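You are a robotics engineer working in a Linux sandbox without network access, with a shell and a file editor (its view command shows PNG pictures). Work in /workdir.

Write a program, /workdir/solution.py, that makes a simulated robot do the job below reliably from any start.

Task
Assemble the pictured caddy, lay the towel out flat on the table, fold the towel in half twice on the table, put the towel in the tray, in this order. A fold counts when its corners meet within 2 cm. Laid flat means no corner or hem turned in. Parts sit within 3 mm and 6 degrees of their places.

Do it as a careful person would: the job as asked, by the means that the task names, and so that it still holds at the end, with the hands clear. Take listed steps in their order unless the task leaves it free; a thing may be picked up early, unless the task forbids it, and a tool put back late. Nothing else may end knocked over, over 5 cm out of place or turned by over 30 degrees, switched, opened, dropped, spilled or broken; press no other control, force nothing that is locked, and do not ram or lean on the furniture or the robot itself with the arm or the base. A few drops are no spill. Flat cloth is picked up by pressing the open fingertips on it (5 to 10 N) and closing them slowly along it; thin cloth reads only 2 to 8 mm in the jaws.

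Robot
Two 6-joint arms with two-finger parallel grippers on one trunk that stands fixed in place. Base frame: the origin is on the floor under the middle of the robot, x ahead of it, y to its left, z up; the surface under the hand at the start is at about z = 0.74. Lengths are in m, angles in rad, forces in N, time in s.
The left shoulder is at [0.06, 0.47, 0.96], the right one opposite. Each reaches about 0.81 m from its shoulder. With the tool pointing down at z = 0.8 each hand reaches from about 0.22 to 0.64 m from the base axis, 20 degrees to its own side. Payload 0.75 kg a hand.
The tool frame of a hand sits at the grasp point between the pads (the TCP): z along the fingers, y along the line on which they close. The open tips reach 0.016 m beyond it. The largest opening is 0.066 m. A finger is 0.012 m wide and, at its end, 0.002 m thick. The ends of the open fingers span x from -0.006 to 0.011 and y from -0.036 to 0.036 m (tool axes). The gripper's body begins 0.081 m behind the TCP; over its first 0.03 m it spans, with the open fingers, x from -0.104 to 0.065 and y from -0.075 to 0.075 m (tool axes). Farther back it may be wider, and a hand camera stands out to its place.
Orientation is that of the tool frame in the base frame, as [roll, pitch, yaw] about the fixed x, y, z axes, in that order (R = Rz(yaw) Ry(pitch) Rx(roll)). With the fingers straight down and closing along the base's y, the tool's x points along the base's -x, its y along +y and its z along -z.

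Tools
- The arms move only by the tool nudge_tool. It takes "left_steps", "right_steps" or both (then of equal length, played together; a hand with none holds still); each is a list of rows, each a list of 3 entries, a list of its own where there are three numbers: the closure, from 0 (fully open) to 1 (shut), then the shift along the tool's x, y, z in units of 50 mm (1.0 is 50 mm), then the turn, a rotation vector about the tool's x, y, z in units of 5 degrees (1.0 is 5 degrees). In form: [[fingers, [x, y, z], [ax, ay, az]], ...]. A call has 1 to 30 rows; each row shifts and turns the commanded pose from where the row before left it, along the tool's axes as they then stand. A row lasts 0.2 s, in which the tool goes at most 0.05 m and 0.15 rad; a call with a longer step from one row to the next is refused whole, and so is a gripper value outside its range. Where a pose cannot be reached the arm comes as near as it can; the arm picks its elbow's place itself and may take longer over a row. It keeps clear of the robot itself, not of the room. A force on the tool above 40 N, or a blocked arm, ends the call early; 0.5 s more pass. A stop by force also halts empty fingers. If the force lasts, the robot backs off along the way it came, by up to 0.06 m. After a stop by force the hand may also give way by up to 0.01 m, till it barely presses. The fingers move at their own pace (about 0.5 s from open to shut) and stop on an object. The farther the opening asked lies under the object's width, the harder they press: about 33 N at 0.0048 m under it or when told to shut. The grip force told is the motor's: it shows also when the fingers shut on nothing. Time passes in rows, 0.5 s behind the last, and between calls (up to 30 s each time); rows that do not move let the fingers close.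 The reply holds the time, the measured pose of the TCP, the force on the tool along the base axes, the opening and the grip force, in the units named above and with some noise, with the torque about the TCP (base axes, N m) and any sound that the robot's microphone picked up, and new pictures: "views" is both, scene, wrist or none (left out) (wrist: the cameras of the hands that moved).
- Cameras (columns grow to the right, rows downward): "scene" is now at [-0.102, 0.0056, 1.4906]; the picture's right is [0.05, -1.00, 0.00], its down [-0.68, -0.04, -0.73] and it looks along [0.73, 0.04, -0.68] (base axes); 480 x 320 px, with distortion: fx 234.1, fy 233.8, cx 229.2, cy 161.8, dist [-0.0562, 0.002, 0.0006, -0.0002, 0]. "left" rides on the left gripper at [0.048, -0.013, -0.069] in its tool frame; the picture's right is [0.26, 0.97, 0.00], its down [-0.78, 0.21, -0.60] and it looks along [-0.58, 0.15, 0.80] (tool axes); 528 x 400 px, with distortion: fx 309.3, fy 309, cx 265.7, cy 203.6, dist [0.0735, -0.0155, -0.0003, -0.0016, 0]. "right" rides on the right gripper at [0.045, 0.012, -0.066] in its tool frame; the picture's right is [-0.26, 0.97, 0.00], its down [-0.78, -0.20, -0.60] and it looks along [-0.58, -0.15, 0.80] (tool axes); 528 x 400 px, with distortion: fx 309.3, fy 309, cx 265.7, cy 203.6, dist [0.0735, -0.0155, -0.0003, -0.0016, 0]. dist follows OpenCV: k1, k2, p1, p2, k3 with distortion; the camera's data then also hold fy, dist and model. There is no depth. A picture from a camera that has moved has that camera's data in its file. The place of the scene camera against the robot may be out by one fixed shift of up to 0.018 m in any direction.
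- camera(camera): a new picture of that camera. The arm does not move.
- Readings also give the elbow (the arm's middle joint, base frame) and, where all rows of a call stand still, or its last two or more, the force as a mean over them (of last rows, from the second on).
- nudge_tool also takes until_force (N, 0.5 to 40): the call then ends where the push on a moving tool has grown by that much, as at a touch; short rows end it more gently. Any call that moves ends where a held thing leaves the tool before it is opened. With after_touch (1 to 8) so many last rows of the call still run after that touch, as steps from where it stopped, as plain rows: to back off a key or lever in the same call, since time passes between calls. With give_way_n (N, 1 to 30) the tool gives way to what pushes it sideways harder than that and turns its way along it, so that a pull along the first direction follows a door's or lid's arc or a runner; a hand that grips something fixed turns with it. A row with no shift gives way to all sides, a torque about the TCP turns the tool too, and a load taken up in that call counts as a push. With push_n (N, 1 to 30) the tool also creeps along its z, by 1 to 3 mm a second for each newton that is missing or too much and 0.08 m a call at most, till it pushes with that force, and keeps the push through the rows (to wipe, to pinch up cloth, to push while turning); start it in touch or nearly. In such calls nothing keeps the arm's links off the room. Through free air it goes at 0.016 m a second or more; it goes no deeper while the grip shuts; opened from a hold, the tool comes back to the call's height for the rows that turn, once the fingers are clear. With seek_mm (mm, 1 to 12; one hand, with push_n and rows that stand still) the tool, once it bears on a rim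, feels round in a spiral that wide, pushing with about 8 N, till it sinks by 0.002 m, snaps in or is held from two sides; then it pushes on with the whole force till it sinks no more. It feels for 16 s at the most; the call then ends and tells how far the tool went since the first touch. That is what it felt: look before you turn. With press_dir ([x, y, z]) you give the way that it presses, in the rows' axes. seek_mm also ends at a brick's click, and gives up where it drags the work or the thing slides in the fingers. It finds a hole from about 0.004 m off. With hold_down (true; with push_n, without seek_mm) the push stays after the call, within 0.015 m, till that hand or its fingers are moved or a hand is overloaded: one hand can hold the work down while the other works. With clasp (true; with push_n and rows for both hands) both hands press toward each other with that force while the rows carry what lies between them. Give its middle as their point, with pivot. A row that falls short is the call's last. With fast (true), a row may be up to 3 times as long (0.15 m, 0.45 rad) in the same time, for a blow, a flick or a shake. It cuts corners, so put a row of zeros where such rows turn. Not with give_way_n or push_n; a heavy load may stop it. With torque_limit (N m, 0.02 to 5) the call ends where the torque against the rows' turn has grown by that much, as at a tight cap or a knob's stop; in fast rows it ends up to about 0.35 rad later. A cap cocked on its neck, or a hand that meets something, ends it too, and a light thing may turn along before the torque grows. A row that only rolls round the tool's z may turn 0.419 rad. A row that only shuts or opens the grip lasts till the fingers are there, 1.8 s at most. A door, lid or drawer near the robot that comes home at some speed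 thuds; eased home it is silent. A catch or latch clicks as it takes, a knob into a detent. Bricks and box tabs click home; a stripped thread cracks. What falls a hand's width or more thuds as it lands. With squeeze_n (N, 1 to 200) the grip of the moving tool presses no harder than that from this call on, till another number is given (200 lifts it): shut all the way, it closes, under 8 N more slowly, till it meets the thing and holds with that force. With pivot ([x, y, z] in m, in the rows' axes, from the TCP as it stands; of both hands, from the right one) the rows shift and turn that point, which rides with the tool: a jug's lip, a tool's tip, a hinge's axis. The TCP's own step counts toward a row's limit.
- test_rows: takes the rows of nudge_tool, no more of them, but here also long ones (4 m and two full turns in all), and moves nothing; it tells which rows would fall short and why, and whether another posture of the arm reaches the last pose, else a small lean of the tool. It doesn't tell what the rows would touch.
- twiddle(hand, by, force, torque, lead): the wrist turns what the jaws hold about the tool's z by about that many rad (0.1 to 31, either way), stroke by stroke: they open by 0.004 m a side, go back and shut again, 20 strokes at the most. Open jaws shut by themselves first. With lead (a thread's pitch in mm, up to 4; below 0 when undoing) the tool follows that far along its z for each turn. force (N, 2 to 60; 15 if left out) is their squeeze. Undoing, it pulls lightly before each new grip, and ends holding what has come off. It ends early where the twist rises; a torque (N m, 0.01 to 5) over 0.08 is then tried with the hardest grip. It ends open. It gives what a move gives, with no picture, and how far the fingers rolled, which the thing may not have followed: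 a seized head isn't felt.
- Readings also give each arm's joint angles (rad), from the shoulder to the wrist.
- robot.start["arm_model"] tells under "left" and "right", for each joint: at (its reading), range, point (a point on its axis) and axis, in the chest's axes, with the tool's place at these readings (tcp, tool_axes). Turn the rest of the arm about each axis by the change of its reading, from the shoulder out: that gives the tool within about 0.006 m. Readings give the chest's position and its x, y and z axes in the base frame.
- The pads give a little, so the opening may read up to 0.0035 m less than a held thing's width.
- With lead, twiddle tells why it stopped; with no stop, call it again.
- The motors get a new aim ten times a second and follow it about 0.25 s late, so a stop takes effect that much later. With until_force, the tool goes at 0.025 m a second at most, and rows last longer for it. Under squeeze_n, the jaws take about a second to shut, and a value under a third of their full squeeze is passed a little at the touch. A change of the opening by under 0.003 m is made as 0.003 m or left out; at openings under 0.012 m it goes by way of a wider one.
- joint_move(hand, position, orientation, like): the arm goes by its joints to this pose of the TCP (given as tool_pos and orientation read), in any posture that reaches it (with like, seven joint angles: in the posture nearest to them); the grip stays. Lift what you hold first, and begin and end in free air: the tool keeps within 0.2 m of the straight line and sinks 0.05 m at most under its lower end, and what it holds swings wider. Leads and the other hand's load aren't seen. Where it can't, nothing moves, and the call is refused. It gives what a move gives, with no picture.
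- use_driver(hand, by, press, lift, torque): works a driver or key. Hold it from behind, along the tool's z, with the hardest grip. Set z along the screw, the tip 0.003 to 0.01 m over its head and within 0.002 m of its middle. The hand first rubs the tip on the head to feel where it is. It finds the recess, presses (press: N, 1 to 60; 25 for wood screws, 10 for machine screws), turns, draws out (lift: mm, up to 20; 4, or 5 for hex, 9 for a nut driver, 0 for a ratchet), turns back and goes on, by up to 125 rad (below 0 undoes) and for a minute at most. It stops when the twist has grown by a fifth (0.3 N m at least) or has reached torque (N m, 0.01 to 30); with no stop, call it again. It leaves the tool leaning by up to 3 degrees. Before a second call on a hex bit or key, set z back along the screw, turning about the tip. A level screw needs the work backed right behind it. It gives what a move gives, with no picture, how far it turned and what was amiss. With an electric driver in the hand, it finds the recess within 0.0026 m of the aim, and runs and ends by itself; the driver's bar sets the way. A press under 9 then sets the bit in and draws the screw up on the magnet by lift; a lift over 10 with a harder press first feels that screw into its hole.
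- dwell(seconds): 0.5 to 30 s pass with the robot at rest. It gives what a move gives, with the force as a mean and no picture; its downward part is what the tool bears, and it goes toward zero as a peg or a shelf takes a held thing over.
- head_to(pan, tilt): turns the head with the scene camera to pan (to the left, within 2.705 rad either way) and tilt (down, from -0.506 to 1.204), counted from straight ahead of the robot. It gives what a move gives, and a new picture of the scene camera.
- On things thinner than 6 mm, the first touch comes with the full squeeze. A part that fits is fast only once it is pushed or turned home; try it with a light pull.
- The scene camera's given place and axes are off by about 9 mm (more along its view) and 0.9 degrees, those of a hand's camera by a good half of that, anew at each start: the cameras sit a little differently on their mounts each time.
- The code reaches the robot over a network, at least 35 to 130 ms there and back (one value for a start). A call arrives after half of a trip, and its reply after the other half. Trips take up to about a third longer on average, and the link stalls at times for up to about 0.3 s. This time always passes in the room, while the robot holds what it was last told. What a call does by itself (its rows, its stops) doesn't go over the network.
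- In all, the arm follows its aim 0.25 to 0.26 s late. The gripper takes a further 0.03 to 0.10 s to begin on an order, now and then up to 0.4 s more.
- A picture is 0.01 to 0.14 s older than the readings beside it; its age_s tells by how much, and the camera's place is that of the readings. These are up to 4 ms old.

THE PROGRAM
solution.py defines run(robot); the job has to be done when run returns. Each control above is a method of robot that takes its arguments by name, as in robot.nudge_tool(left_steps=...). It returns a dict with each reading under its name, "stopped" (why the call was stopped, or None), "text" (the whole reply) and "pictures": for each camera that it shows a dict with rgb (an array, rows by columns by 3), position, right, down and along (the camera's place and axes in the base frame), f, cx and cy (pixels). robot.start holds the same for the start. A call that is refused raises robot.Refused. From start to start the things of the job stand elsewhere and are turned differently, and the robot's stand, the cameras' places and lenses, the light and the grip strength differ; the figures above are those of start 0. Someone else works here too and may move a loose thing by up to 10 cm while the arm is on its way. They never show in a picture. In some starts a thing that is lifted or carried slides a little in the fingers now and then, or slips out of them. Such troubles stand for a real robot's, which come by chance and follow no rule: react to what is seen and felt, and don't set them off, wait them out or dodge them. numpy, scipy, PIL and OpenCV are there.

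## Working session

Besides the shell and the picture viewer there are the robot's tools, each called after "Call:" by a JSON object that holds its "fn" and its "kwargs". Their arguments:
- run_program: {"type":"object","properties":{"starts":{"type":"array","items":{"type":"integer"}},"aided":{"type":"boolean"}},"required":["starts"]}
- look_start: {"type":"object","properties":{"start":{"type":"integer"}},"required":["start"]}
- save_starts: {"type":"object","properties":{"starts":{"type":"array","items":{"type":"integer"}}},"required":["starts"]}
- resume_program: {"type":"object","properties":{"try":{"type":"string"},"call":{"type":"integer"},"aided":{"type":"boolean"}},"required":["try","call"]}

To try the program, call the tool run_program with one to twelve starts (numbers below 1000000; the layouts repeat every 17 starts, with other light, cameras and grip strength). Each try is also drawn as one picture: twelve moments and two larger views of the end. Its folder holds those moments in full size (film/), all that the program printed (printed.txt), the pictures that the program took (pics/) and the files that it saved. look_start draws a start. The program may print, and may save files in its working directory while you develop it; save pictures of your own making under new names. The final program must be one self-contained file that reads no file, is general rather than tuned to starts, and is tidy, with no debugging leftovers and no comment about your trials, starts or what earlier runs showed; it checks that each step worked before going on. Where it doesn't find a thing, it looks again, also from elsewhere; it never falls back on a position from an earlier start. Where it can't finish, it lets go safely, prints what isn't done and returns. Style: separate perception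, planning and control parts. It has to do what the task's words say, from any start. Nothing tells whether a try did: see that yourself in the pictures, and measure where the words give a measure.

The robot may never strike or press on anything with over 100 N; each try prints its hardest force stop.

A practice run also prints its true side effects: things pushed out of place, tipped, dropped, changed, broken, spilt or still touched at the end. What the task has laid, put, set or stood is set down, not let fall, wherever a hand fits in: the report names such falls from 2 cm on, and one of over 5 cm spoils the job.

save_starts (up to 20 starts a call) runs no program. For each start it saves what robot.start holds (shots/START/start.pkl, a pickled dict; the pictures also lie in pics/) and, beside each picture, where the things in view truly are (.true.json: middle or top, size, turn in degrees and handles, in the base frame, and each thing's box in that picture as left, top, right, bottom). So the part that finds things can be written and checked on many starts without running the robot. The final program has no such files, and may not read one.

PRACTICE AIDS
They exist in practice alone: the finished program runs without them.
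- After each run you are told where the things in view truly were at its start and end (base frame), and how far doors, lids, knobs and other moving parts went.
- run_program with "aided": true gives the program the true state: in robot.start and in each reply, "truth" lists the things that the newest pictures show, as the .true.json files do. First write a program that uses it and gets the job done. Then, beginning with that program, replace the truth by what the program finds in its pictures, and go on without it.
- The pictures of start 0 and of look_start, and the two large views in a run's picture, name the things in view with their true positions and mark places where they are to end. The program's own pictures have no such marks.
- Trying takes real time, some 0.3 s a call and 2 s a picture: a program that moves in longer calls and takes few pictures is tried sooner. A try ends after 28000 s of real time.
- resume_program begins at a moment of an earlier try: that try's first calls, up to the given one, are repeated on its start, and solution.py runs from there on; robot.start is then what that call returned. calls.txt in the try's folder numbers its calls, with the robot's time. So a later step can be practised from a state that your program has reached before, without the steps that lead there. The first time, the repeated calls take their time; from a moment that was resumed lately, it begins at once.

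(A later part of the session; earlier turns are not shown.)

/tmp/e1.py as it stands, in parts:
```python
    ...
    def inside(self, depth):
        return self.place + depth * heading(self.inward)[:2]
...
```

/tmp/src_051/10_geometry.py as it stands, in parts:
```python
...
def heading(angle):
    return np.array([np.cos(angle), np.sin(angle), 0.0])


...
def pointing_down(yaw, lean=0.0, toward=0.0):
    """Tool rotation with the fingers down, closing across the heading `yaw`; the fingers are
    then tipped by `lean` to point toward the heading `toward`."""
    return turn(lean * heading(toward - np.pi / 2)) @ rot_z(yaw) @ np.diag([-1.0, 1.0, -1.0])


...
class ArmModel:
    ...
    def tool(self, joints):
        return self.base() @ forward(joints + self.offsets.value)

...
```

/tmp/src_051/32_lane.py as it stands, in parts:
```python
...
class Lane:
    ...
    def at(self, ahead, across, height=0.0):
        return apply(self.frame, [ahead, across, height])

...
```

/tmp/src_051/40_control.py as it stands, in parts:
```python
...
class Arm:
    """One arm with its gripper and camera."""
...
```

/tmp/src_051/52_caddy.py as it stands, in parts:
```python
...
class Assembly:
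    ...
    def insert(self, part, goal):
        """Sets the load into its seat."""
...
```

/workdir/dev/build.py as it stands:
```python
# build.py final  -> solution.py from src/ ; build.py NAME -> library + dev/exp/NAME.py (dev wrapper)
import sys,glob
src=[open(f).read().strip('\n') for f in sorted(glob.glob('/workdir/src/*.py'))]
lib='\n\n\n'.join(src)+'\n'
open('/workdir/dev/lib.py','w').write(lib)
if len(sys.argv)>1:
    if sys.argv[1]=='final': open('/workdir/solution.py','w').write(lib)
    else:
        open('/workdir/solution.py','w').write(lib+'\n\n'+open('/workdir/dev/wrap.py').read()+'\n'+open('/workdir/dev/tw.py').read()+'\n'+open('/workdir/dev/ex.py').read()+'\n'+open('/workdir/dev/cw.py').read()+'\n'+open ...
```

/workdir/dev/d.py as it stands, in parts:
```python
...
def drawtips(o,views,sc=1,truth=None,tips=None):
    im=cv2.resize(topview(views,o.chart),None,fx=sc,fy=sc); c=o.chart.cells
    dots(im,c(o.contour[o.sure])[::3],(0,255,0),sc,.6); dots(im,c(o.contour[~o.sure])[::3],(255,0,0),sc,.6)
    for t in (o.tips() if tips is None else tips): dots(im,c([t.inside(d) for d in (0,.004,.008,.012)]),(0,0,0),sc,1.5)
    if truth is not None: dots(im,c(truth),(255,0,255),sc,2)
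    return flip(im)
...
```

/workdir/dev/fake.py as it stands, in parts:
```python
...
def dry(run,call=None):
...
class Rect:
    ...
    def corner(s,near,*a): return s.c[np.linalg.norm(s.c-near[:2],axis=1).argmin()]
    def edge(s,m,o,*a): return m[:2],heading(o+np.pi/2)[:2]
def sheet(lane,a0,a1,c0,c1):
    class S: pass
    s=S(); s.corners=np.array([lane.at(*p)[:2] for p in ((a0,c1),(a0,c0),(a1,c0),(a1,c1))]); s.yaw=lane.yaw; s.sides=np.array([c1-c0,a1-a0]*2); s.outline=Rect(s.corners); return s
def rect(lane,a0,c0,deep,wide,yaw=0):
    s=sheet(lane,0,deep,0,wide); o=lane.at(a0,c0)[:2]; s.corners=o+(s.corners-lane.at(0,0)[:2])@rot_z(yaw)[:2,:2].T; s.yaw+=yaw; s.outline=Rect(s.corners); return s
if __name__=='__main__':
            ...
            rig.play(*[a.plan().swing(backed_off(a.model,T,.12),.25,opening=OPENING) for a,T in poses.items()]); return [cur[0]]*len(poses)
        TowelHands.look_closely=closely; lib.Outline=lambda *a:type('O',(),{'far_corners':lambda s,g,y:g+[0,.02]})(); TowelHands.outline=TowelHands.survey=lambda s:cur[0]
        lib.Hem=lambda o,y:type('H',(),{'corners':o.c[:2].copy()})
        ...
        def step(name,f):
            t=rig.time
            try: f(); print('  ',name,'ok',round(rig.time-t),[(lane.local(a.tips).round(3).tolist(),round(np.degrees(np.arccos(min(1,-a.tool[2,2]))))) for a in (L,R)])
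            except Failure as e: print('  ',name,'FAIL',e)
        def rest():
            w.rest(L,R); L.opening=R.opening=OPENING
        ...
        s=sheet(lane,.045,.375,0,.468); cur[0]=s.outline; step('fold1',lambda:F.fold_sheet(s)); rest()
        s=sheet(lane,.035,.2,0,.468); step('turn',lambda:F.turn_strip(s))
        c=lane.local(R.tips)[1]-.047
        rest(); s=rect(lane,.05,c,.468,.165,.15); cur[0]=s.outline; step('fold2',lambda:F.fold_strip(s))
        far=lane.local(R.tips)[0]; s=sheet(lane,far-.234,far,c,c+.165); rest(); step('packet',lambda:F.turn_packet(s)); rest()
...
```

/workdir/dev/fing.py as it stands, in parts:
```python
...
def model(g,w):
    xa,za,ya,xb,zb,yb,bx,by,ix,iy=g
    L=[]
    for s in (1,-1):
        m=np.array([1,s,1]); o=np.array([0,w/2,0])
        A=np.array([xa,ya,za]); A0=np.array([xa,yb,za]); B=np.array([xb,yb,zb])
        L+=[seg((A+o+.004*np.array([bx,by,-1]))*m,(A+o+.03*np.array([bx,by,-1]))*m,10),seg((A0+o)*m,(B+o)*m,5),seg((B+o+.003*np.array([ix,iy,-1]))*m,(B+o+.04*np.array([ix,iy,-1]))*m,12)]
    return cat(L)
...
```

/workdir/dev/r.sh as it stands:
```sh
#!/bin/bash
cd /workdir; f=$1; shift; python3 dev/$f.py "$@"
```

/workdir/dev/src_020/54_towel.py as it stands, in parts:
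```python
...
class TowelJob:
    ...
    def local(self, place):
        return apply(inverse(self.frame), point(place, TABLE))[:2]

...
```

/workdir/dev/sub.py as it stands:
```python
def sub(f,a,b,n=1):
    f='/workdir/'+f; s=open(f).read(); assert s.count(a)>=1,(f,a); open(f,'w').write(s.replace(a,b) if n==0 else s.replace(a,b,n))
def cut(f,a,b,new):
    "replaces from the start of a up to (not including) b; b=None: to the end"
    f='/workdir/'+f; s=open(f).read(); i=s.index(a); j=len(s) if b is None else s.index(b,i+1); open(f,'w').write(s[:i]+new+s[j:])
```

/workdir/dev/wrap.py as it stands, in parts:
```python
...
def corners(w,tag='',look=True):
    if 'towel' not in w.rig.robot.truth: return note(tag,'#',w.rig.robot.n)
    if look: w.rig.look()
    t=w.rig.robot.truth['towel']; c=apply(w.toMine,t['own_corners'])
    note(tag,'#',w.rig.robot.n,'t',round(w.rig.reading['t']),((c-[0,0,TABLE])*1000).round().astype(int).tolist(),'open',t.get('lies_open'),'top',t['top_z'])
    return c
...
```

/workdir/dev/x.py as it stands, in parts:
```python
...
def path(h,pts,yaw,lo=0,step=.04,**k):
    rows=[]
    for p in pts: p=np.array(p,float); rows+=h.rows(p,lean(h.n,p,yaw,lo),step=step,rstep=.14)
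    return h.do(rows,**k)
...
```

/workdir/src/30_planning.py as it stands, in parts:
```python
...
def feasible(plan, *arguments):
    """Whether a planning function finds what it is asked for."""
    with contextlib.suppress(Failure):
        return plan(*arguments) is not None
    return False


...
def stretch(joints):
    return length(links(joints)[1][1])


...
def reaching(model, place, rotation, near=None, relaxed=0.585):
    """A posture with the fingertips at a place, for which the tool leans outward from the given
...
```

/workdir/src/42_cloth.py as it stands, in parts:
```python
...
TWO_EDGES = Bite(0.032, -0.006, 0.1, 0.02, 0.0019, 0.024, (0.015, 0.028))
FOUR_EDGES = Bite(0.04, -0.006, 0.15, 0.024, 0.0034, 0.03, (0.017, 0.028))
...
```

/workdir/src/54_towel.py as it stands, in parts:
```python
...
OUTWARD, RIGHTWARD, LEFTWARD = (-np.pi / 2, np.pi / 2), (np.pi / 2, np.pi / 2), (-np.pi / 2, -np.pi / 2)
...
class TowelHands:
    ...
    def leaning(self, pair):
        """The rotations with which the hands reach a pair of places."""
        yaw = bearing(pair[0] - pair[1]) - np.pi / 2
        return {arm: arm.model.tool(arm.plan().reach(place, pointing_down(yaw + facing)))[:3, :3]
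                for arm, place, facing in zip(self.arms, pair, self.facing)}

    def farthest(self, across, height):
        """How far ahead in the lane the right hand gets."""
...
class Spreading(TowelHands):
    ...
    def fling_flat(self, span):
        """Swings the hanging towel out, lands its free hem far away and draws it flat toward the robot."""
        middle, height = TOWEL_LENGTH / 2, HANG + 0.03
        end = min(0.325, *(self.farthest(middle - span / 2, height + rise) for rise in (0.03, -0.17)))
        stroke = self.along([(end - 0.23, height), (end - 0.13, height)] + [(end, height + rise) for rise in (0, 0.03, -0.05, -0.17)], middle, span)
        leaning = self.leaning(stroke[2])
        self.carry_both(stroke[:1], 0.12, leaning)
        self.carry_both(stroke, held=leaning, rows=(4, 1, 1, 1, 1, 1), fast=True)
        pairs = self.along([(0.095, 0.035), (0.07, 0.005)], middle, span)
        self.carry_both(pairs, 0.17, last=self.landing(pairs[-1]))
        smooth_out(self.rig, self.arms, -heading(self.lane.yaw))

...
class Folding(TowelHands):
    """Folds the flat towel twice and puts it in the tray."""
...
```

```bash
cd /workdir; sed -n 55,85p src/34_grasps*; python3 - <<'E'
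import sys; sys.path.insert(0,'dev')
from sub import sub
sub('dev/d.py','c([t.inside(d) for d in (0,.004,.008,.012)])','c([t.place+d*heading(t.inward)[:2] for d in (0,.004,.008,.012)])')
sub('dev/fake.py',"    def edge(s,m,o,*a): return m[:2],heading(o+np.pi/2)[:2]\n","    area=.1\n")
sub('dev/fake.py',"s.sides=np.array([c1-c0,a1-a0]*2);","s.sides=np.array([c1-c0,a1-a0]*2); s.axis=lane.yaw+np.pi/2*(c1-c0>a1-a0);")
sub('dev/fake.py',"s.yaw+=yaw;","s.yaw+=yaw; s.axis+=yaw;")
sub('dev/fake.py',"lib.Outline=lambda *a:type('O',(),{'far_corners':lambda s,g,y:g+[0,.02]})();","lib.Outline=lambda *a:None; lib.far_corners=lambda o,g,y:g+[0,.02]; lib.left_out=lambda *a:False; Arm.look=lambda s:None; lib.Sheet=lambda o:strip;")
sub('dev/fake.py',"s=sheet(lane,.035,.2,0,.468); step('turn'","strip=rect(lane,.05,.1,.468,.165,0); s=sheet(lane,.035,.2,0,.468); step('turn'")
E
python3 dev/build.py; dev/r.sh fake 1 15 3 16
```

```text
         Part("cup", CUP, (RING_X, 0, CADDY_FLOOR), CADDY_TOP - CADDY_FLOOR, [(0.038, 0.052)], is_round=True, is_tight=True),
         Part("soap", SOAP, (WELL_X, 0, CADDY_FLOOR + 0.02), 0.0, [(0.018, 0.044)]),
         Part("brush", BRUSH, (RING_X, 0, CADDY_FLOOR + 0.0037), 0.047, [(0.07, 0.026), (0.026, 0.038)], is_round=True)]
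FACES = np.array([np.cos(rise) * heading(way) + np.sin(rise) * UP
                  for rise in (0, 0.47) for way in np.arange(16) * np.pi / 8] + [UP, -UP])


def gripper_points(opening):
    """Points all over the gripper, in the tool frame."""
    fingers = [[x, side * (opening / 2 + y), FINGER_TIP - up] for side in (1, -1)
               for up in (0, 0.008, 0.017, 0.028, 0.04, 0.055, 0.075)
               for x in np.linspace(-0.003 - 0.35 * up, 0.01 + 0.2 * up, 3) for y in (0, 0.003 + 0.42 * up)]
    body = itertools.product(np.linspace(-0.104, 0.065, 7), np.linspace(-0.075, 0.075, 6), [-0.081])
    wrist = [circle(0.06, z)[::4] for z in (-0.15, -0.2)]
    return np.vstack([fingers, list(body), HOUSING, *wrist])


class Room:
    """The free space over the table and between some bodies. The gripper keeps a `margin` from them."""

    def __init__(self, model, bodies, margin=0.002):
        self.model, self.margin, self.blocks = model, margin, []
        for body in bodies:
            frame = body.pose()
            normals = FACES @ frame[:3, :3].T
            for solid in body.shape.solids:
                self.blocks.append((normals, (filled(solid) @ FACES.T).max(0) + normals @ frame[:3, 3]))

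    def clearance(self, points):
        gaps = [(points @ normals.T - limits).max(1).min() for normals, limits in self.blocks]
        return min([points[:, 2].min() - TABLE + self.margin, *gaps])
== 1
   side ok 10 [([0.073, 0.438], 3), ([0.074, 0.03], 15)]
   jump right 0.57 4 6 [ 1.13  0.27  1.52 -1.14  0.32  0.38] [ 1.16  0.26  1.63 -1.7   0.35  0.93] [0.394 0.058 1.082]
   fling FAIL the right arm cannot reach [0.62 0.05 1.08]
   hem ok 15 [([0.26, 0.45], 0), ([0.26, 0.018], 40)]
   slide ok 9 [([0.08, 0.432], 0), ([-0.093, -0.595], 15)]
   slideR ok 11 [([0.08, 0.035], 0), ([-0.093, -0.595], 15)]
   laydown ok 11 [([-0.089, 0.522], 19), ([0.08, 0.09], 26)]
      wipe [0.025, 0]
   fold1 ok 22 [([0.209, 0.458], 0), ([0.184, 0.05], 46)]
   turn ok 34 [([0.42, 0.107], 49), ([0.075, 0.047], 15)]
   jump right 0.32 0 6 [ 1.15  0.81  1.43 -0.66  0.33  0.25] [ 1.13  0.74  1.46 -0.35  0.34 -0.06] [0.365 0.062 0.757]
      wipe [0.025, 0.01]
   fold2 ok 27 [([0.261, 0.169], 0), ([0.246, 0.047], 46)]
   packet ok 16 [([0.195, 0.216], 0), ([0.075, 0.1], 29)]
    shift [-0.001  0.01   0.   ] gap 0.07856675256854989
   trayL ok 0 [([-0.089, 0.522], 19), ([-0.093, -0.595], 15)]
   trayR ok 0 [([-0.089, 0.522], 19), ([-0.093, -0.595], 15)]
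   jump left 0.39 8 13 [-0.72  0.4   2.31  1.05  0.38 -0.23] [-0.76  0.41  2.35  1.4   0.42 -0.62] [0.363 0.282 0.743]
   jump left 0.64 0 12 [-0.74  0.36  2.34  1.28  0.43 -0.47] [-0.66  0.31  2.28  0.71  0.39  0.17] [0.37  0.282 0.758]
      wipe [0.025, 0.025]
   tray ok 30 [([0.127, -0.118], 30), ([0.306, -0.077], 30)]
     in tray [array([-0.104,  0.085,  0.064]), array([0.08 , 0.085, 0.064])]
== 15
   side ok 10 [([0.074, 0.438], 3), ([0.073, 0.03], 3)]
   jump right 0.3 0 5 [ 0.92  0.47  0.74  0.01  1.78 -0.6 ] [ 0.94  0.3   1.05 -0.05  1.53 -0.58] [ 0.362 -0.072  1.09 ]
   jump left 0.71 5 10 [-0.37 -0.01  1.48  0.03  1.43  1.23] [-0.27  0.49  0.77  0.02  1.64  1.33] [0.435 0.334 1.08 ]
   jump right 0.63 5 10 [ 0.83  0.15  1.39 -0.14  0.96 -0.65] [ 0.63  0.56  0.76  0.    1.17 -0.89] [ 0.437 -0.098  1.08 ]
      wipe [0.025, 0.025]
   fling ok 17 [([0.045, 0.45], 0), ([0.045, 0.018], 0)]
   hem ok 14 [([0.26, 0.45], 0), ([0.26, 0.018], 2)]
   slide ok 9 [([0.08, 0.435], 0), ([-0.048, -0.451], 17)]
   slideR ok 11 [([0.08, 0.035], 9), ([-0.048, -0.451], 17)]
   laydown ok 11 [([-0.035, 0.654], 15), ([0.08, 0.09], 0)]
      wipe [0.025, 0.025]
   fold1 ok 21 [([0.209, 0.458], 0), ([0.209, 0.05], 0)]
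   turn ok 31 [([0.435, 0.267], 31), ([0.09, 0.207], 13)]
   fold2 FAIL the towel's near side did not come within reach
   packet FAIL the left arm cannot reach [-0.    0.18  0.74]
    shift [-0.01  0.1   0.  ] gap 0.09282226611209929
   trayL ok 15 [([-0.035, 0.654], 15), ([-0.048, -0.451], 17)]
   trayR ok 15 [([-0.035, 0.654], 15), ([-0.048, -0.451], 17)]
      wipe [0.025, 0.025]
   tray ok 30 [([0.155, 0.017], 28), ([0.341, -0.009], 14)]
     in tray [array([-0.106,  0.085,  0.064]), array([0.082, 0.085, 0.064])]
== 3
   side ok 10 [([0.074, 0.438], 3), ([0.073, 0.03], 26)]
   jump right 0.66 3 6 [ 1.17  0.39  1.33 -0.81  0.36  0.3 ] [ 1.2   0.37  1.44 -1.47  0.35  0.93] [0.352 0.129 1.084]
   fling FAIL the right arm cannot reach [0.57 0.12 1.08]
   hem ok 15 [([0.26, 0.45], 0), ([0.26, 0.018], 47)]
   slide ok 9 [([0.08, 0.418], 0), ([-0.049, -0.672], 18)]
   slideR ok 10 [([0.08, 0.035], 0), ([-0.049, -0.672], 18)]
   laydown ok 11 [([-0.036, 0.452], 17), ([0.08, 0.09], 38)]
   jump left 0.45 0 4 [0.06 0.18 2.59 0.7  0.36 0.91] [0.14 0.05 2.61 0.33 0.44 1.36] [0.298 0.538 0.755]
      wipe [0.025, 0.01]
   fold1 ok 22 [([0.209, 0.458], 0), ([0.194, 0.05], 46)]
   turn FAIL the right arm cannot reach [0.34 0.25 0.74]
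   fold2 FAIL the towel's near side did not come within reach
   packet FAIL the left arm cannot reach [-0.    0.24  0.74]
    shift [0. 0. 0.] gap 0.09213310071070552
   trayL ok 0 [([-0.036, 0.452], 17), ([-0.049, -0.672], 18)]
   trayR ok 0 [([-0.036, 0.452], 17), ([-0.049, -0.672], 18)]
   tray FAIL the towel's near side did not come within reach
     in tray [array([-0.198,  0.17 ,  0.065]), array([-0.125, -0.545,  0.413])]
== 16
   side ok 10 [([0.074, 0.438], 3), ([0.073, 0.03], 3)]
   jump right 0.34 0 5 [ 0.92  0.51  0.73 -0.03  1.48 -0.66] [ 0.94  0.34  1.06 -0.11  1.2  -0.62] [ 0.415 -0.027  1.09 ]
   jump left 0.76 5 10 [-0.25 -0.    1.51  0.08  1.26  1.3 ] [-0.19  0.52  0.74  0.06  1.5   1.37] [0.491 0.379 1.08 ]
   jump right 0.66 5 10 [ 0.84  0.25  1.41 -0.32  0.58 -0.56] [ 0.66  0.65  0.75 -0.03  0.8  -0.91] [ 0.49  -0.053  1.08 ]
      wipe [0.025, 0.025]
   fling ok 17 [([0.045, 0.45], 0), ([0.045, 0.018], 0)]
   hem ok 14 [([0.26, 0.45], 0), ([0.26, 0.018], 21)]
   slide ok 10 [([0.08, 0.435], 0), ([-0.095, -0.492], 17)]
   slideR ok 11 [([0.08, 0.035], 6), ([-0.095, -0.492], 17)]
   laydown ok 11 [([-0.08, 0.609], 17), ([0.08, 0.09], 3)]
      wipe [0.025, 0.025]
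   fold1 ok 22 [([0.209, 0.458], 0), ([0.209, 0.05], 19)]
   turn ok 16 [([0.395, 0.158], 52), ([0.045, 0.147], 10)]
   jump left 0.6 0 7 [-0.63  0.43  2.22 -1.24  0.35 -0.49] [-0.69  0.36  2.2  -0.78  0.33 -1.09] [0.345 0.178 0.756]
      wipe [0.025, 0.018]
   fold2 ok 35 [([0.266, 0.254], 0), ([0.259, 0.137], 49)]
   packet ok 16 [([0.195, 0.272], 0), ([0.075, 0.156], 29)]
    shift [-0.006  0.06   0.   ] gap 0.10472535978964365
   trayL ok 14 [([-0.08, 0.609], 17), ([-0.095, -0.492], 17)]
   trayR ok 14 [([-0.08, 0.609], 17), ([-0.095, -0.492], 17)]
   jump left 0.37 8 13 [-0.85  0.45  2.21  1.06  0.37 -0.24] [-0.89  0.46  2.25  1.4   0.41 -0.6 ] [0.364 0.233 0.743]
   jump left 0.46 0 13 [-0.88  0.42  2.24  1.29  0.42 -0.48] [-0.81  0.37  2.2   0.88  0.39 -0.01] [0.37  0.233 0.758]
      wipe [0.025, 0.025]
   tray ok 29 [([0.104, -0.042], 33), ([0.284, -0.064], 11)]
     in tray [array([-0.103,  0.085,  0.064]), array([0.079, 0.085, 0.064])]
```

```bash
cd /workdir; grep -n -A16 "def fling_flat" /tmp/src_051/54*; grep -n -A14 "def carry_both" /tmp/src_051/54*;  grep -n -A24 "def turn_round" /tmp/src_051/54*
```

```text
318:    def fling_flat(self, span):
319-        """Swings the hanging towel out, lands its free hem far away and draws it flat toward the robot."""
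320-        middle, height = TOWEL_LENGTH / 2, HANG + 0.035
321-        end = min(0.33, self.farthest(middle - span / 2, height))
322-        stations = [(end - 0.19, height), (end, height), (end, height - 0.01), (end - 0.04, height - 0.07), (0.2, 0.15)]
323-        self.carry_both(self.along(stations[:1], middle, span), 0.12)
324-        self.carry_both(self.along(stations, middle, span), rows=(4, 2, 1, 1, 3), fast=True)
325-        pairs = self.along([(0.095, 0.035), (0.07, 0.005)], middle, span)
326-        self.carry_both(pairs, 0.12, last=self.landing(pairs[-1]))
327-        smooth_out(self.rig, self.arms, -heading(self.lane.yaw))
328-
329-    def lay_flat(self, anew=False):
330-        """Works on the towel till it lies flat; returns its outline. A fling smooths all but the hem
331-        that is held, so a faulty near hem is first turned away from the robot."""
332-        moves, mishaps = [], 0
333-        for _ in range(ROUNDS):
334-            try:
135:    def carry_both(self, pairs, speed=0.15, first=None, last=None, **options):
136-        """Carries a side of the towel through pairs of places for the left and the right hand. The
137-        hands' rotations at the first and the last of them may be given."""
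138-        routes, rotations = dict(zip(self.arms, zip(*pairs))), {}
139-        for arm, facing, lean in zip(self.arms, self.facing, apart(self.span, self.facing)):
140-            yaws = [bearing(a - b) - np.pi / 2 + facing for a, b in pairs]
141-            rotations[arm] = [pointing_down(yaw, lean, yaw) for yaw in yaws]
142-            for index, given in ((0, first), (-1, last)):
143-                if given:
144-                    rotations[arm][index] = given[arm]
145-        return carry(self.rig, routes, speed, rotations, **options)
146-
147-    def farthest(self, across, height):
148-        """How far ahead in the lane the right hand gets."""
149-        rotation = pointing_down(self.lane.yaw + np.pi / 2)
394:    def turn_round(self, sheet, spots, goal, rotations, beyond=0.0):
395-        """Turns the towel on the table clockwise by a quarter turn, with the hands pressed on two
396-        spots of it (counted from its middle). The right hand goes straight to its goal."""
397-        start = point(sheet.corners.mean(0), TABLE) + rot_z(sheet.yaw) @ point(spots[1], 0)
398-        shares = np.linspace(0, 1, 25)
399-        rights = [start + share * (goal - start) + 0.004 * UP for share in shares]
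400-        yaws = sheet.yaw + shares * (self.lane.yaw - np.pi / 2 - beyond - sheet.yaw)
401-        levers = [rot_z(yaw) @ point(np.subtract(*spots), 0) for yaw in yaws]
402-        drag(self.rig, {self.left: np.add(rights, levers), self.right: rights}, dict(zip(self.arms, rotations)))
403-
404-    def turn_strip(self, sheet):
405-        """Turns the once folded towel lengthwise. It ends as far ahead as the left hand can take
406-        its far end, and as far left as the right hand can fold it."""
407-        border = next((across for across in np.arange(0.16, 0.0, -0.01) if self.farthest(across + 0.03, 0.007) > 0.255), 0.0)
408-        spots, rotation = ([-0.015, 0.185], [0.035, -0.19]), pointing_down(-0.6)
409-        for ahead in np.arange(0.095, 0.04, -0.005):
410-            goal = self.lane.at(ahead, border + 0.047)
411-            joints = reaching(self.left.model, goal + rot_z(self.lane.yaw - np.pi / 2) @ point(np.subtract(*spots), 0), rotation)
412-            if joints is not None and stretch(joints) < 0.596:
413-                break
414-        self.turn_round(sheet, spots, goal, (rotation, pointing_down(1.3)))
415-
416-    def turn_packet(self, sheet):
417-        """Turns the twice folded towel so that its open long side lies near the robot."""
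418-        goal = self.lane.at(0.075, max(0.1, 0.085 - self.lane.frame[1, 3]))
```

```bash
cd /workdir; python3 - <<'E'
import sys; sys.path.insert(0,'dev')
from sub import sub
sub('src/54_towel.py','leaning = self.leaning(stroke[2])','leaning = self.leaning(stroke[1])')
sub('dev/fake.py',"lib.Sheet=lambda o:strip;","lib.Sheet=lambda o:rect(lane,*(lane.local(R.tips)-[.03,.047]),.468,.165,0);")
sub('dev/fake.py',"strip=rect(lane,.05,.1,.468,.165,0); ","")
sub('dev/fake.py',"rest(); s=rect(lane,.05,c,.468,.165,.15);","a0=lane.local(R.tips)[0]-.03; rest(); s=rect(lane,a0,c,.468,.165,.05);")
E
python3 dev/build.py; dev/r.sh fake 1 15 3 16 4 8 | grep -v -E "slide|laydown|side ok|hem ok|tray[LR]"
```

```text
== 1
   jump right 0.64 5 10 [ 0.9   0.62  0.75 -0.04  0.91 -0.71] [ 0.73  0.79  0.75  0.4   0.27 -1.24] [0.489 0.052 1.08 ]
   jump left 0.31 0 11 [ 0.04  0.81  0.74 -0.08  1.59  1.59] [ 0.04  0.67  1.05 -0.08  1.42  1.59] [0.621 0.483 0.91 ]
      wipe [0.025, 0.025]
   fling ok 17 [([0.045, 0.45], 0), ([0.045, 0.018], 11)]
      wipe [0.025, 0]
   fold1 ok 22 [([0.209, 0.458], 0), ([0.184, 0.05], 46)]
   turn ok 24 [([0.42, 0.107], 49), ([0.075, 0.047], 15)]
      wipe [0.025, 0.01]
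   fold2 ok 27 [([0.256, 0.168], 0), ([0.241, 0.052], 46)]
   packet ok 16 [([0.195, 0.216], 0), ([0.075, 0.1], 29)]
    shift [-0.001  0.01   0.   ] gap 0.07856675256854989
   jump left 0.39 8 13 [-0.72  0.4   2.31  1.05  0.38 -0.23] [-0.76  0.41  2.35  1.4   0.42 -0.62] [0.363 0.282 0.743]
   jump left 0.64 0 12 [-0.74  0.36  2.34  1.28  0.43 -0.47] [-0.66  0.31  2.28  0.71  0.39  0.17] [0.37  0.282 0.758]
      wipe [0.025, 0.025]
   tray ok 30 [([0.127, -0.118], 30), ([0.306, -0.077], 30)]
     in tray [array([-0.104,  0.085,  0.064]), array([0.08 , 0.085, 0.064])]
== 15
      wipe [0.025, 0.025]
   fling ok 17 [([0.045, 0.45], 0), ([0.045, 0.018], 0)]
      wipe [0.025, 0.025]
   fold1 ok 21 [([0.209, 0.458], 0), ([0.209, 0.05], 0)]
   turn ok 15 [([0.44, 0.218], 41), ([0.09, 0.207], 13)]
   fold2 FAIL the towel's near side did not come within reach
   packet FAIL the left arm cannot reach [-0.    0.18  0.74]
    shift [-0.01  0.1   0.  ] gap 0.09282226611209929
      wipe [0.025, 0.025]
   tray ok 30 [([0.155, 0.017], 28), ([0.341, -0.009], 14)]
     in tray [array([-0.106,  0.085,  0.064]), array([0.082, 0.085, 0.064])]
== 3
   fling FAIL the right arm cannot reach [0.57 0.12 1.08]
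   jump left 0.45 0 4 [0.06 0.18 2.59 0.7  0.36 0.91] [0.14 0.05 2.61 0.33 0.44 1.36] [0.298 0.538 0.755]
      wipe [0.025, 0.01]
   fold1 ok 22 [([0.209, 0.458], 0), ([0.194, 0.05], 46)]
   turn ok 16 [([0.44, 0.058], 33), ([0.09, 0.047], 26)]
   fold2 FAIL the towel's near side did not come within reach
   packet FAIL the left arm cannot reach [-0.    0.24  0.74]
    shift [0. 0. 0.] gap 0.09213310071070552
   tray FAIL the towel's near side did not come within reach
     in tray [array([-0.198,  0.17 ,  0.065]), array([-0.125, -0.545,  0.413])]
== 16
   jump left 0.3 0 11 [-0.19  0.81  0.75  0.05  1.55  1.37] [-0.19  0.68  1.05  0.05  1.38  1.36] [0.621 0.379 0.91 ]
      wipe [0.025, 0.025]
   fling ok 17 [([0.045, 0.45], 0), ([0.045, 0.018], 0)]
      wipe [0.025, 0.025]
   fold1 ok 22 [([0.209, 0.458], 0), ([0.209, 0.05], 19)]
   turn ok 24 [([0.42, 0.207], 49), ([0.075, 0.147], 14)]
   jump left 0.72 0 6 [-0.62  0.44  2.19 -1.23  0.33 -0.55] [-0.69  0.36  2.18 -0.65  0.34 -1.28] [0.357 0.177 0.756]
      wipe [0.025, 0.018]
   fold2 ok 35 [([0.266, 0.253], 0), ([0.259, 0.137], 49)]
   packet ok 16 [([0.195, 0.272], 0), ([0.075, 0.156], 29)]
    shift [-0.006  0.06   0.   ] gap 0.10472535978964365
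   jump left 0.37 8 13 [-0.85  0.45  2.21  1.06  0.37 -0.24] [-0.89  0.46  2.25  1.4   0.41 -0.6 ] [0.364 0.233 0.743]
   jump left 0.46 0 13 [-0.88  0.42  2.24  1.29  0.42 -0.48] [-0.81  0.37  2.2   0.88  0.39 -0.01] [0.37  0.233 0.758]
      wipe [0.025, 0.025]
   tray ok 29 [([0.104, -0.042], 33), ([0.284, -0.064], 11)]
     in tray [array([-0.103,  0.085,  0.064]), array([0.079, 0.085, 0.064])]
== 4
   fling FAIL the right arm cannot reach [0.57 0.1  1.11]
   jump left 0.41 0 4 [-0.05  0.18  2.6   0.77  0.38  0.83] [0.03 0.04 2.61 0.43 0.45 1.25] [0.299 0.522 0.755]
      wipe [0.025, 0.018]
   fold1 ok 22 [([0.209, 0.458], 0), ([0.202, 0.05], 46)]
   turn ok 16 [([0.44, 0.058], 36), ([0.09, 0.047], 23)]
   jump left 0.59 1 7 [-0.59  0.25  2.41 -0.99  0.35 -0.69] [-0.68  0.16  2.41 -0.57  0.36 -1.29] [0.304 0.231 0.774]
      wipe [0.025, 0.01]
   fold2 ok 27 [([0.241, 0.168], 0), ([0.226, 0.046], 46)]
   packet ok 16 [([0.195, 0.216], 0), ([0.075, 0.1], 35)]
    shift [0. 0. 0.] gap 0.07602848194351872
   tray FAIL the towel's near side did not come within reach
     in tray [array([-0.08 ,  0.212,  0.065]), array([-0.288, -0.447,  0.407])]
== 8
      wipe [0.025, 0.025]
   fling ok 17 [([0.045, 0.45], 0), ([0.045, 0.018], 6)]
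      wipe [0.025, 0.025]
   fold1 ok 22 [([0.209, 0.458], 0), ([0.209, 0.05], 36)]
   turn ok 16 [([0.44, 0.088], 44), ([0.09, 0.077], 18)]
   fold2 FAIL the towel's near side did not come within reach
   packet FAIL the left arm cannot reach [0.01 0.2  0.74]
    shift [0. 0. 0.] gap 0.08245458398369537
   jump left 0.36 2 13 [-0.77  0.28  2.25  0.5   0.65  0.08] [-0.68  0.24  2.23  0.26  0.64  0.44] [0.333 0.287 0.779]
      wipe [0.025, 0.025]
   tray ok 31 [([0.112, -0.107], 20), ([0.294, -0.074], 18)]
     in tray [array([-0.105,  0.085,  0.064]), array([0.081, 0.085, 0.064])]
```

```bash
cd /workdir; cat > dev/t95.py <<'E'
# where can the hands take the near side of the strip / packet
from fake import *
for n in sys.argv[1:]:
    rig,w=dry(sorted(glob.glob(f'/workdir/runs/0[2-4]?_start{n}'))[-1].split('/')[-1]); F=Folding(w); lane=F.lane; L,R=F.arms
    border = next((across for across in np.arange(0.16, 0.0, -0.01) if F.farthest(across + 0.04, 0.007) > 0.255), 0.0)
    print('==',n,lane.frame[:2,3],round(border,2))
    for name,facing,bite,c0,deep,wide in (('strip',RIGHTWARD,TWO_EDGES,border,.468,.165),('packet',LEFTWARD,FOUR_EDGES,max(.1,.085-lane.frame[1,3])-.07,.165,.234)):
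        F.facing=facing
        for yaw in (-.1,0,.1):
            out=[]
            for a0 in (.02,.04,.06,.08,.1,.12):
                s=rect(lane,a0,c0,deep,wide,yaw); out.append(''.join(a.side[0] if feasible(F.side_pinch,a,s.outline,s.corners[:2],bite) else '-' for a in (L,R)))
            print('  ',name,yaw,out)
E
dev/r.sh t95 15 3 8 4 1 16
```

```text
== 15 [ 0.242 -0.117] 0.16
   strip -0.1 ['lr', 'lr', 'lr', 'lr', 'lr', 'lr']
   strip 0 ['-r', '-r', 'lr', 'lr', 'lr', 'lr']
   strip 0.1 ['-r', '-r', '-r', '-r', 'lr', 'lr']
   packet -0.1 ['lr', 'lr', 'lr', 'lr', 'lr', 'lr']
   packet 0 ['-r', 'lr', 'lr', 'lr', 'lr', 'lr']
   packet 0.1 ['-r', '-r', 'lr', 'lr', 'lr', 'lr']
== 3 [0.247 0.1  ] 0.0
   strip -0.1 ['lr', 'lr', 'lr', 'lr', 'lr', 'lr']
   strip 0 ['-r', '-r', 'lr', 'lr', 'lr', 'lr']
   strip 0.1 ['-r', '-r', '-r', '-r', 'lr', 'lr']
   packet -0.1 ['lr', 'l-', 'l-', 'l-', 'l-', 'l-']
   packet 0 ['--', 'l-', 'l-', 'l-', 'l-', 'l-']
   packet 0.1 ['-r', 'l-', 'l-', 'l-', 'l-', 'l-']
== 8 [0.251 0.034] 0.03
   strip -0.1 ['lr', 'lr', 'lr', 'lr', 'lr', 'lr']
   strip 0 ['-r', '-r', 'lr', 'lr', 'lr', 'lr']
   strip 0.1 ['-r', '-r', '-r', 'lr', 'lr', 'lr']
   packet -0.1 ['lr', 'lr', 'lr', 'lr', 'lr', 'l-']
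   packet 0 ['lr', 'lr', 'lr', 'lr', 'lr', 'l-']
   packet 0.1 ['-r', 'lr', 'lr', 'lr', 'l-', 'l-']
== 4 [0.245 0.084] 0.0
   strip -0.1 ['lr', 'lr', 'lr', 'lr', 'lr', 'lr']
   strip 0 ['-r', 'lr', 'lr', 'lr', 'lr', 'lr']
   strip 0.1 ['-r', '-r', '-r', 'lr', 'lr', 'lr']
   packet -0.1 ['l-', 'l-', 'l-', 'l-', 'l-', 'l-']
   packet 0 ['--', 'l-', 'l-', 'l-', 'l-', 'l-']
   packet 0.1 ['--', 'l-', 'l-', 'l-', 'l-', 'l-']
== 1 [0.294 0.035] 0.0
   strip -0.1 ['lr', 'lr', 'lr', 'lr', 'lr', 'lr']
   strip 0 ['lr', 'lr', 'lr', 'lr', 'lr', 'lr']
   strip 0.1 ['-r', 'lr', 'lr', 'lr', 'lr', 'lr']
   packet -0.1 ['lr', 'lr', 'lr', 'l-', 'l-', 'l-']
   packet 0 ['lr', 'lr', 'lr', 'l-', 'l-', 'l-']
   packet 0.1 ['-r', 'lr', 'lr', 'l-', 'l-', 'l-']
== 16 [ 0.295 -0.071] 0.1
   strip -0.1 ['lr', 'lr', 'lr', 'lr', 'lr', 'lr']
   strip 0 ['lr', 'lr', 'lr', 'lr', 'lr', 'lr']
   strip 0.1 ['-r', 'lr', 'lr', 'lr', 'lr', 'lr']
   packet -0.1 ['lr', 'lr', 'lr', 'lr', 'lr', 'lr']
   packet 0 ['lr', 'lr', 'lr', 'lr', 'lr', 'lr']
   packet 0.1 ['-r', 'lr', 'lr', 'lr', 'lr', 'lr']
```

```bash
cd /workdir; cat > dev/t96.py <<'E'
from fake import *
for n in sys.argv[1:]:
    rig,w=dry(sorted(glob.glob(f'/workdir/runs/0[2-4]?_start{n}'))[-1].split('/')[-1]); F=Folding(w); lane=F.lane; L,R=F.arms
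    print('==',n,lane.frame[:2,3],[round(F.farthest(.018,h),3) for h in (.37,.34,.29,.17)])
    for h in (.34,.17):
      out=[]
      for a in np.arange(.08,.35,.03):
        q=reaching(R.model,lane.at(a,.018,h),pointing_down(lane.yaw+np.pi/2))
        out.append(None if q is None else (round(a,2),round(np.degrees(np.arccos(-R.model.tool(q)[2,2]))),round(q[4],2),round(stretch(q),3)))
      print(h,str(out).replace('np.float64',''))
E
dev/r.sh t96 3 4 1 8
```

```text
== 3 [0.247 0.1  ] [np.float64(0.325), np.float64(0.33), np.float64(0.34), np.float64(0.34)]
0.34 [((0.08), 40, (1.15), 0.584), ((0.11), 44, (1.07), 0.583), ((0.14), 47, (0.99), 0.583), ((0.17), 50, (0.92), 0.584), ((0.2), 55, (0.81), 0.584), ((0.23), 60, (0.71), 0.585), ((0.26), 65, (0.57), 0.585), ((0.29), 73, (0.37), 0.582), ((0.32), 80, (0.24), 0.588)]
0.17 [((0.08), 23, (1.19), 0.583), ((0.11), 26, (1.12), 0.583), ((0.14), 30, (1.06), 0.584), ((0.17), 34, (0.95), 0.583), ((0.2), 39, (0.86), 0.583), ((0.23), 44, (0.77), 0.585), ((0.26), 50, (0.6), 0.582), ((0.29), 56, (0.49), 0.585), ((0.32), 65, (0.27), 0.584)]
== 4 [0.245 0.084] [np.float64(0.34), np.float64(0.34), np.float64(0.34), np.float64(0.34)]
0.34 [((0.08), 38, (1.14), 0.582), ((0.11), 40, (1.11), 0.584), ((0.14), 44, (1.03), 0.584), ((0.17), 48, (0.91), 0.581), ((0.2), 52, (0.84), 0.584), ((0.23), 56, (0.74), 0.584), ((0.26), 62, (0.6), 0.582), ((0.29), 68, (0.47), 0.584), ((0.32), 76, (0.28), 0.583)]
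0.17 [((0.08), 19, (1.21), 0.583), ((0.11), 23, (1.14), 0.583), ((0.14), 26, (1.08), 0.584), ((0.17), 31, (0.97), 0.582), ((0.2), 36, (0.88), 0.582), ((0.23), 40, (0.78), 0.583), ((0.26), 46, (0.65), 0.582), ((0.29), 52, (0.54), 0.583), ((0.32), 58, (0.39), 0.585)]
== 1 [0.294 0.035] [np.float64(0.34), np.float64(0.34), np.float64(0.34), np.float64(0.34)]
0.34 [((0.08), 33, (1.23), 0.581), ((0.11), 37, (1.16), 0.582), ((0.14), 40, (1.09), 0.583), ((0.17), 45, (0.98), 0.582), ((0.2), 49, (0.88), 0.582), ((0.23), 54, (0.78), 0.584), ((0.26), 60, (0.64), 0.583), ((0.29), 66, (0.48), 0.582), ((0.32), 74, (0.29), 0.583)]
0.17 [((0.08), 14, (1.32), 0.584), ((0.11), 18, (1.22), 0.582), ((0.14), 23, (1.12), 0.581), ((0.17), 28, (1.03), 0.581), ((0.2), 32, (0.94), 0.582), ((0.23), 38, (0.81), 0.581), ((0.26), 44, (0.69), 0.582), ((0.29), 49, (0.58), 0.585), ((0.32), 57, (0.4), 0.584)]
== 8 [0.251 0.034] [np.float64(0.34), np.float64(0.34), np.float64(0.34), np.float64(0.34)]
0.34 [((0.08), 29, (1.34), 0.581), ((0.11), 31, (1.31), 0.585), ((0.14), 34, (1.24), 0.585), ((0.17), 39, (1.12), 0.582), ((0.2), 42, (1.06), 0.584), ((0.23), 47, (0.95), 0.583), ((0.26), 52, (0.85), 0.584), ((0.29), 57, (0.71), 0.583), ((0.32), 63, (0.58), 0.584)]
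0.17 [((0.08), 9, (1.41), 0.582), ((0.11), 13, (1.35), 0.583), ((0.14), 16, (1.29), 0.585), ((0.17), 21, (1.19), 0.583), ((0.2), 25, (1.1), 0.583), ((0.23), 30, (1.01), 0.583), ((0.26), 36, (0.88), 0.581), ((0.29), 40, (0.8), 0.585), ((0.32), 47, (0.64), 0.583)]
```

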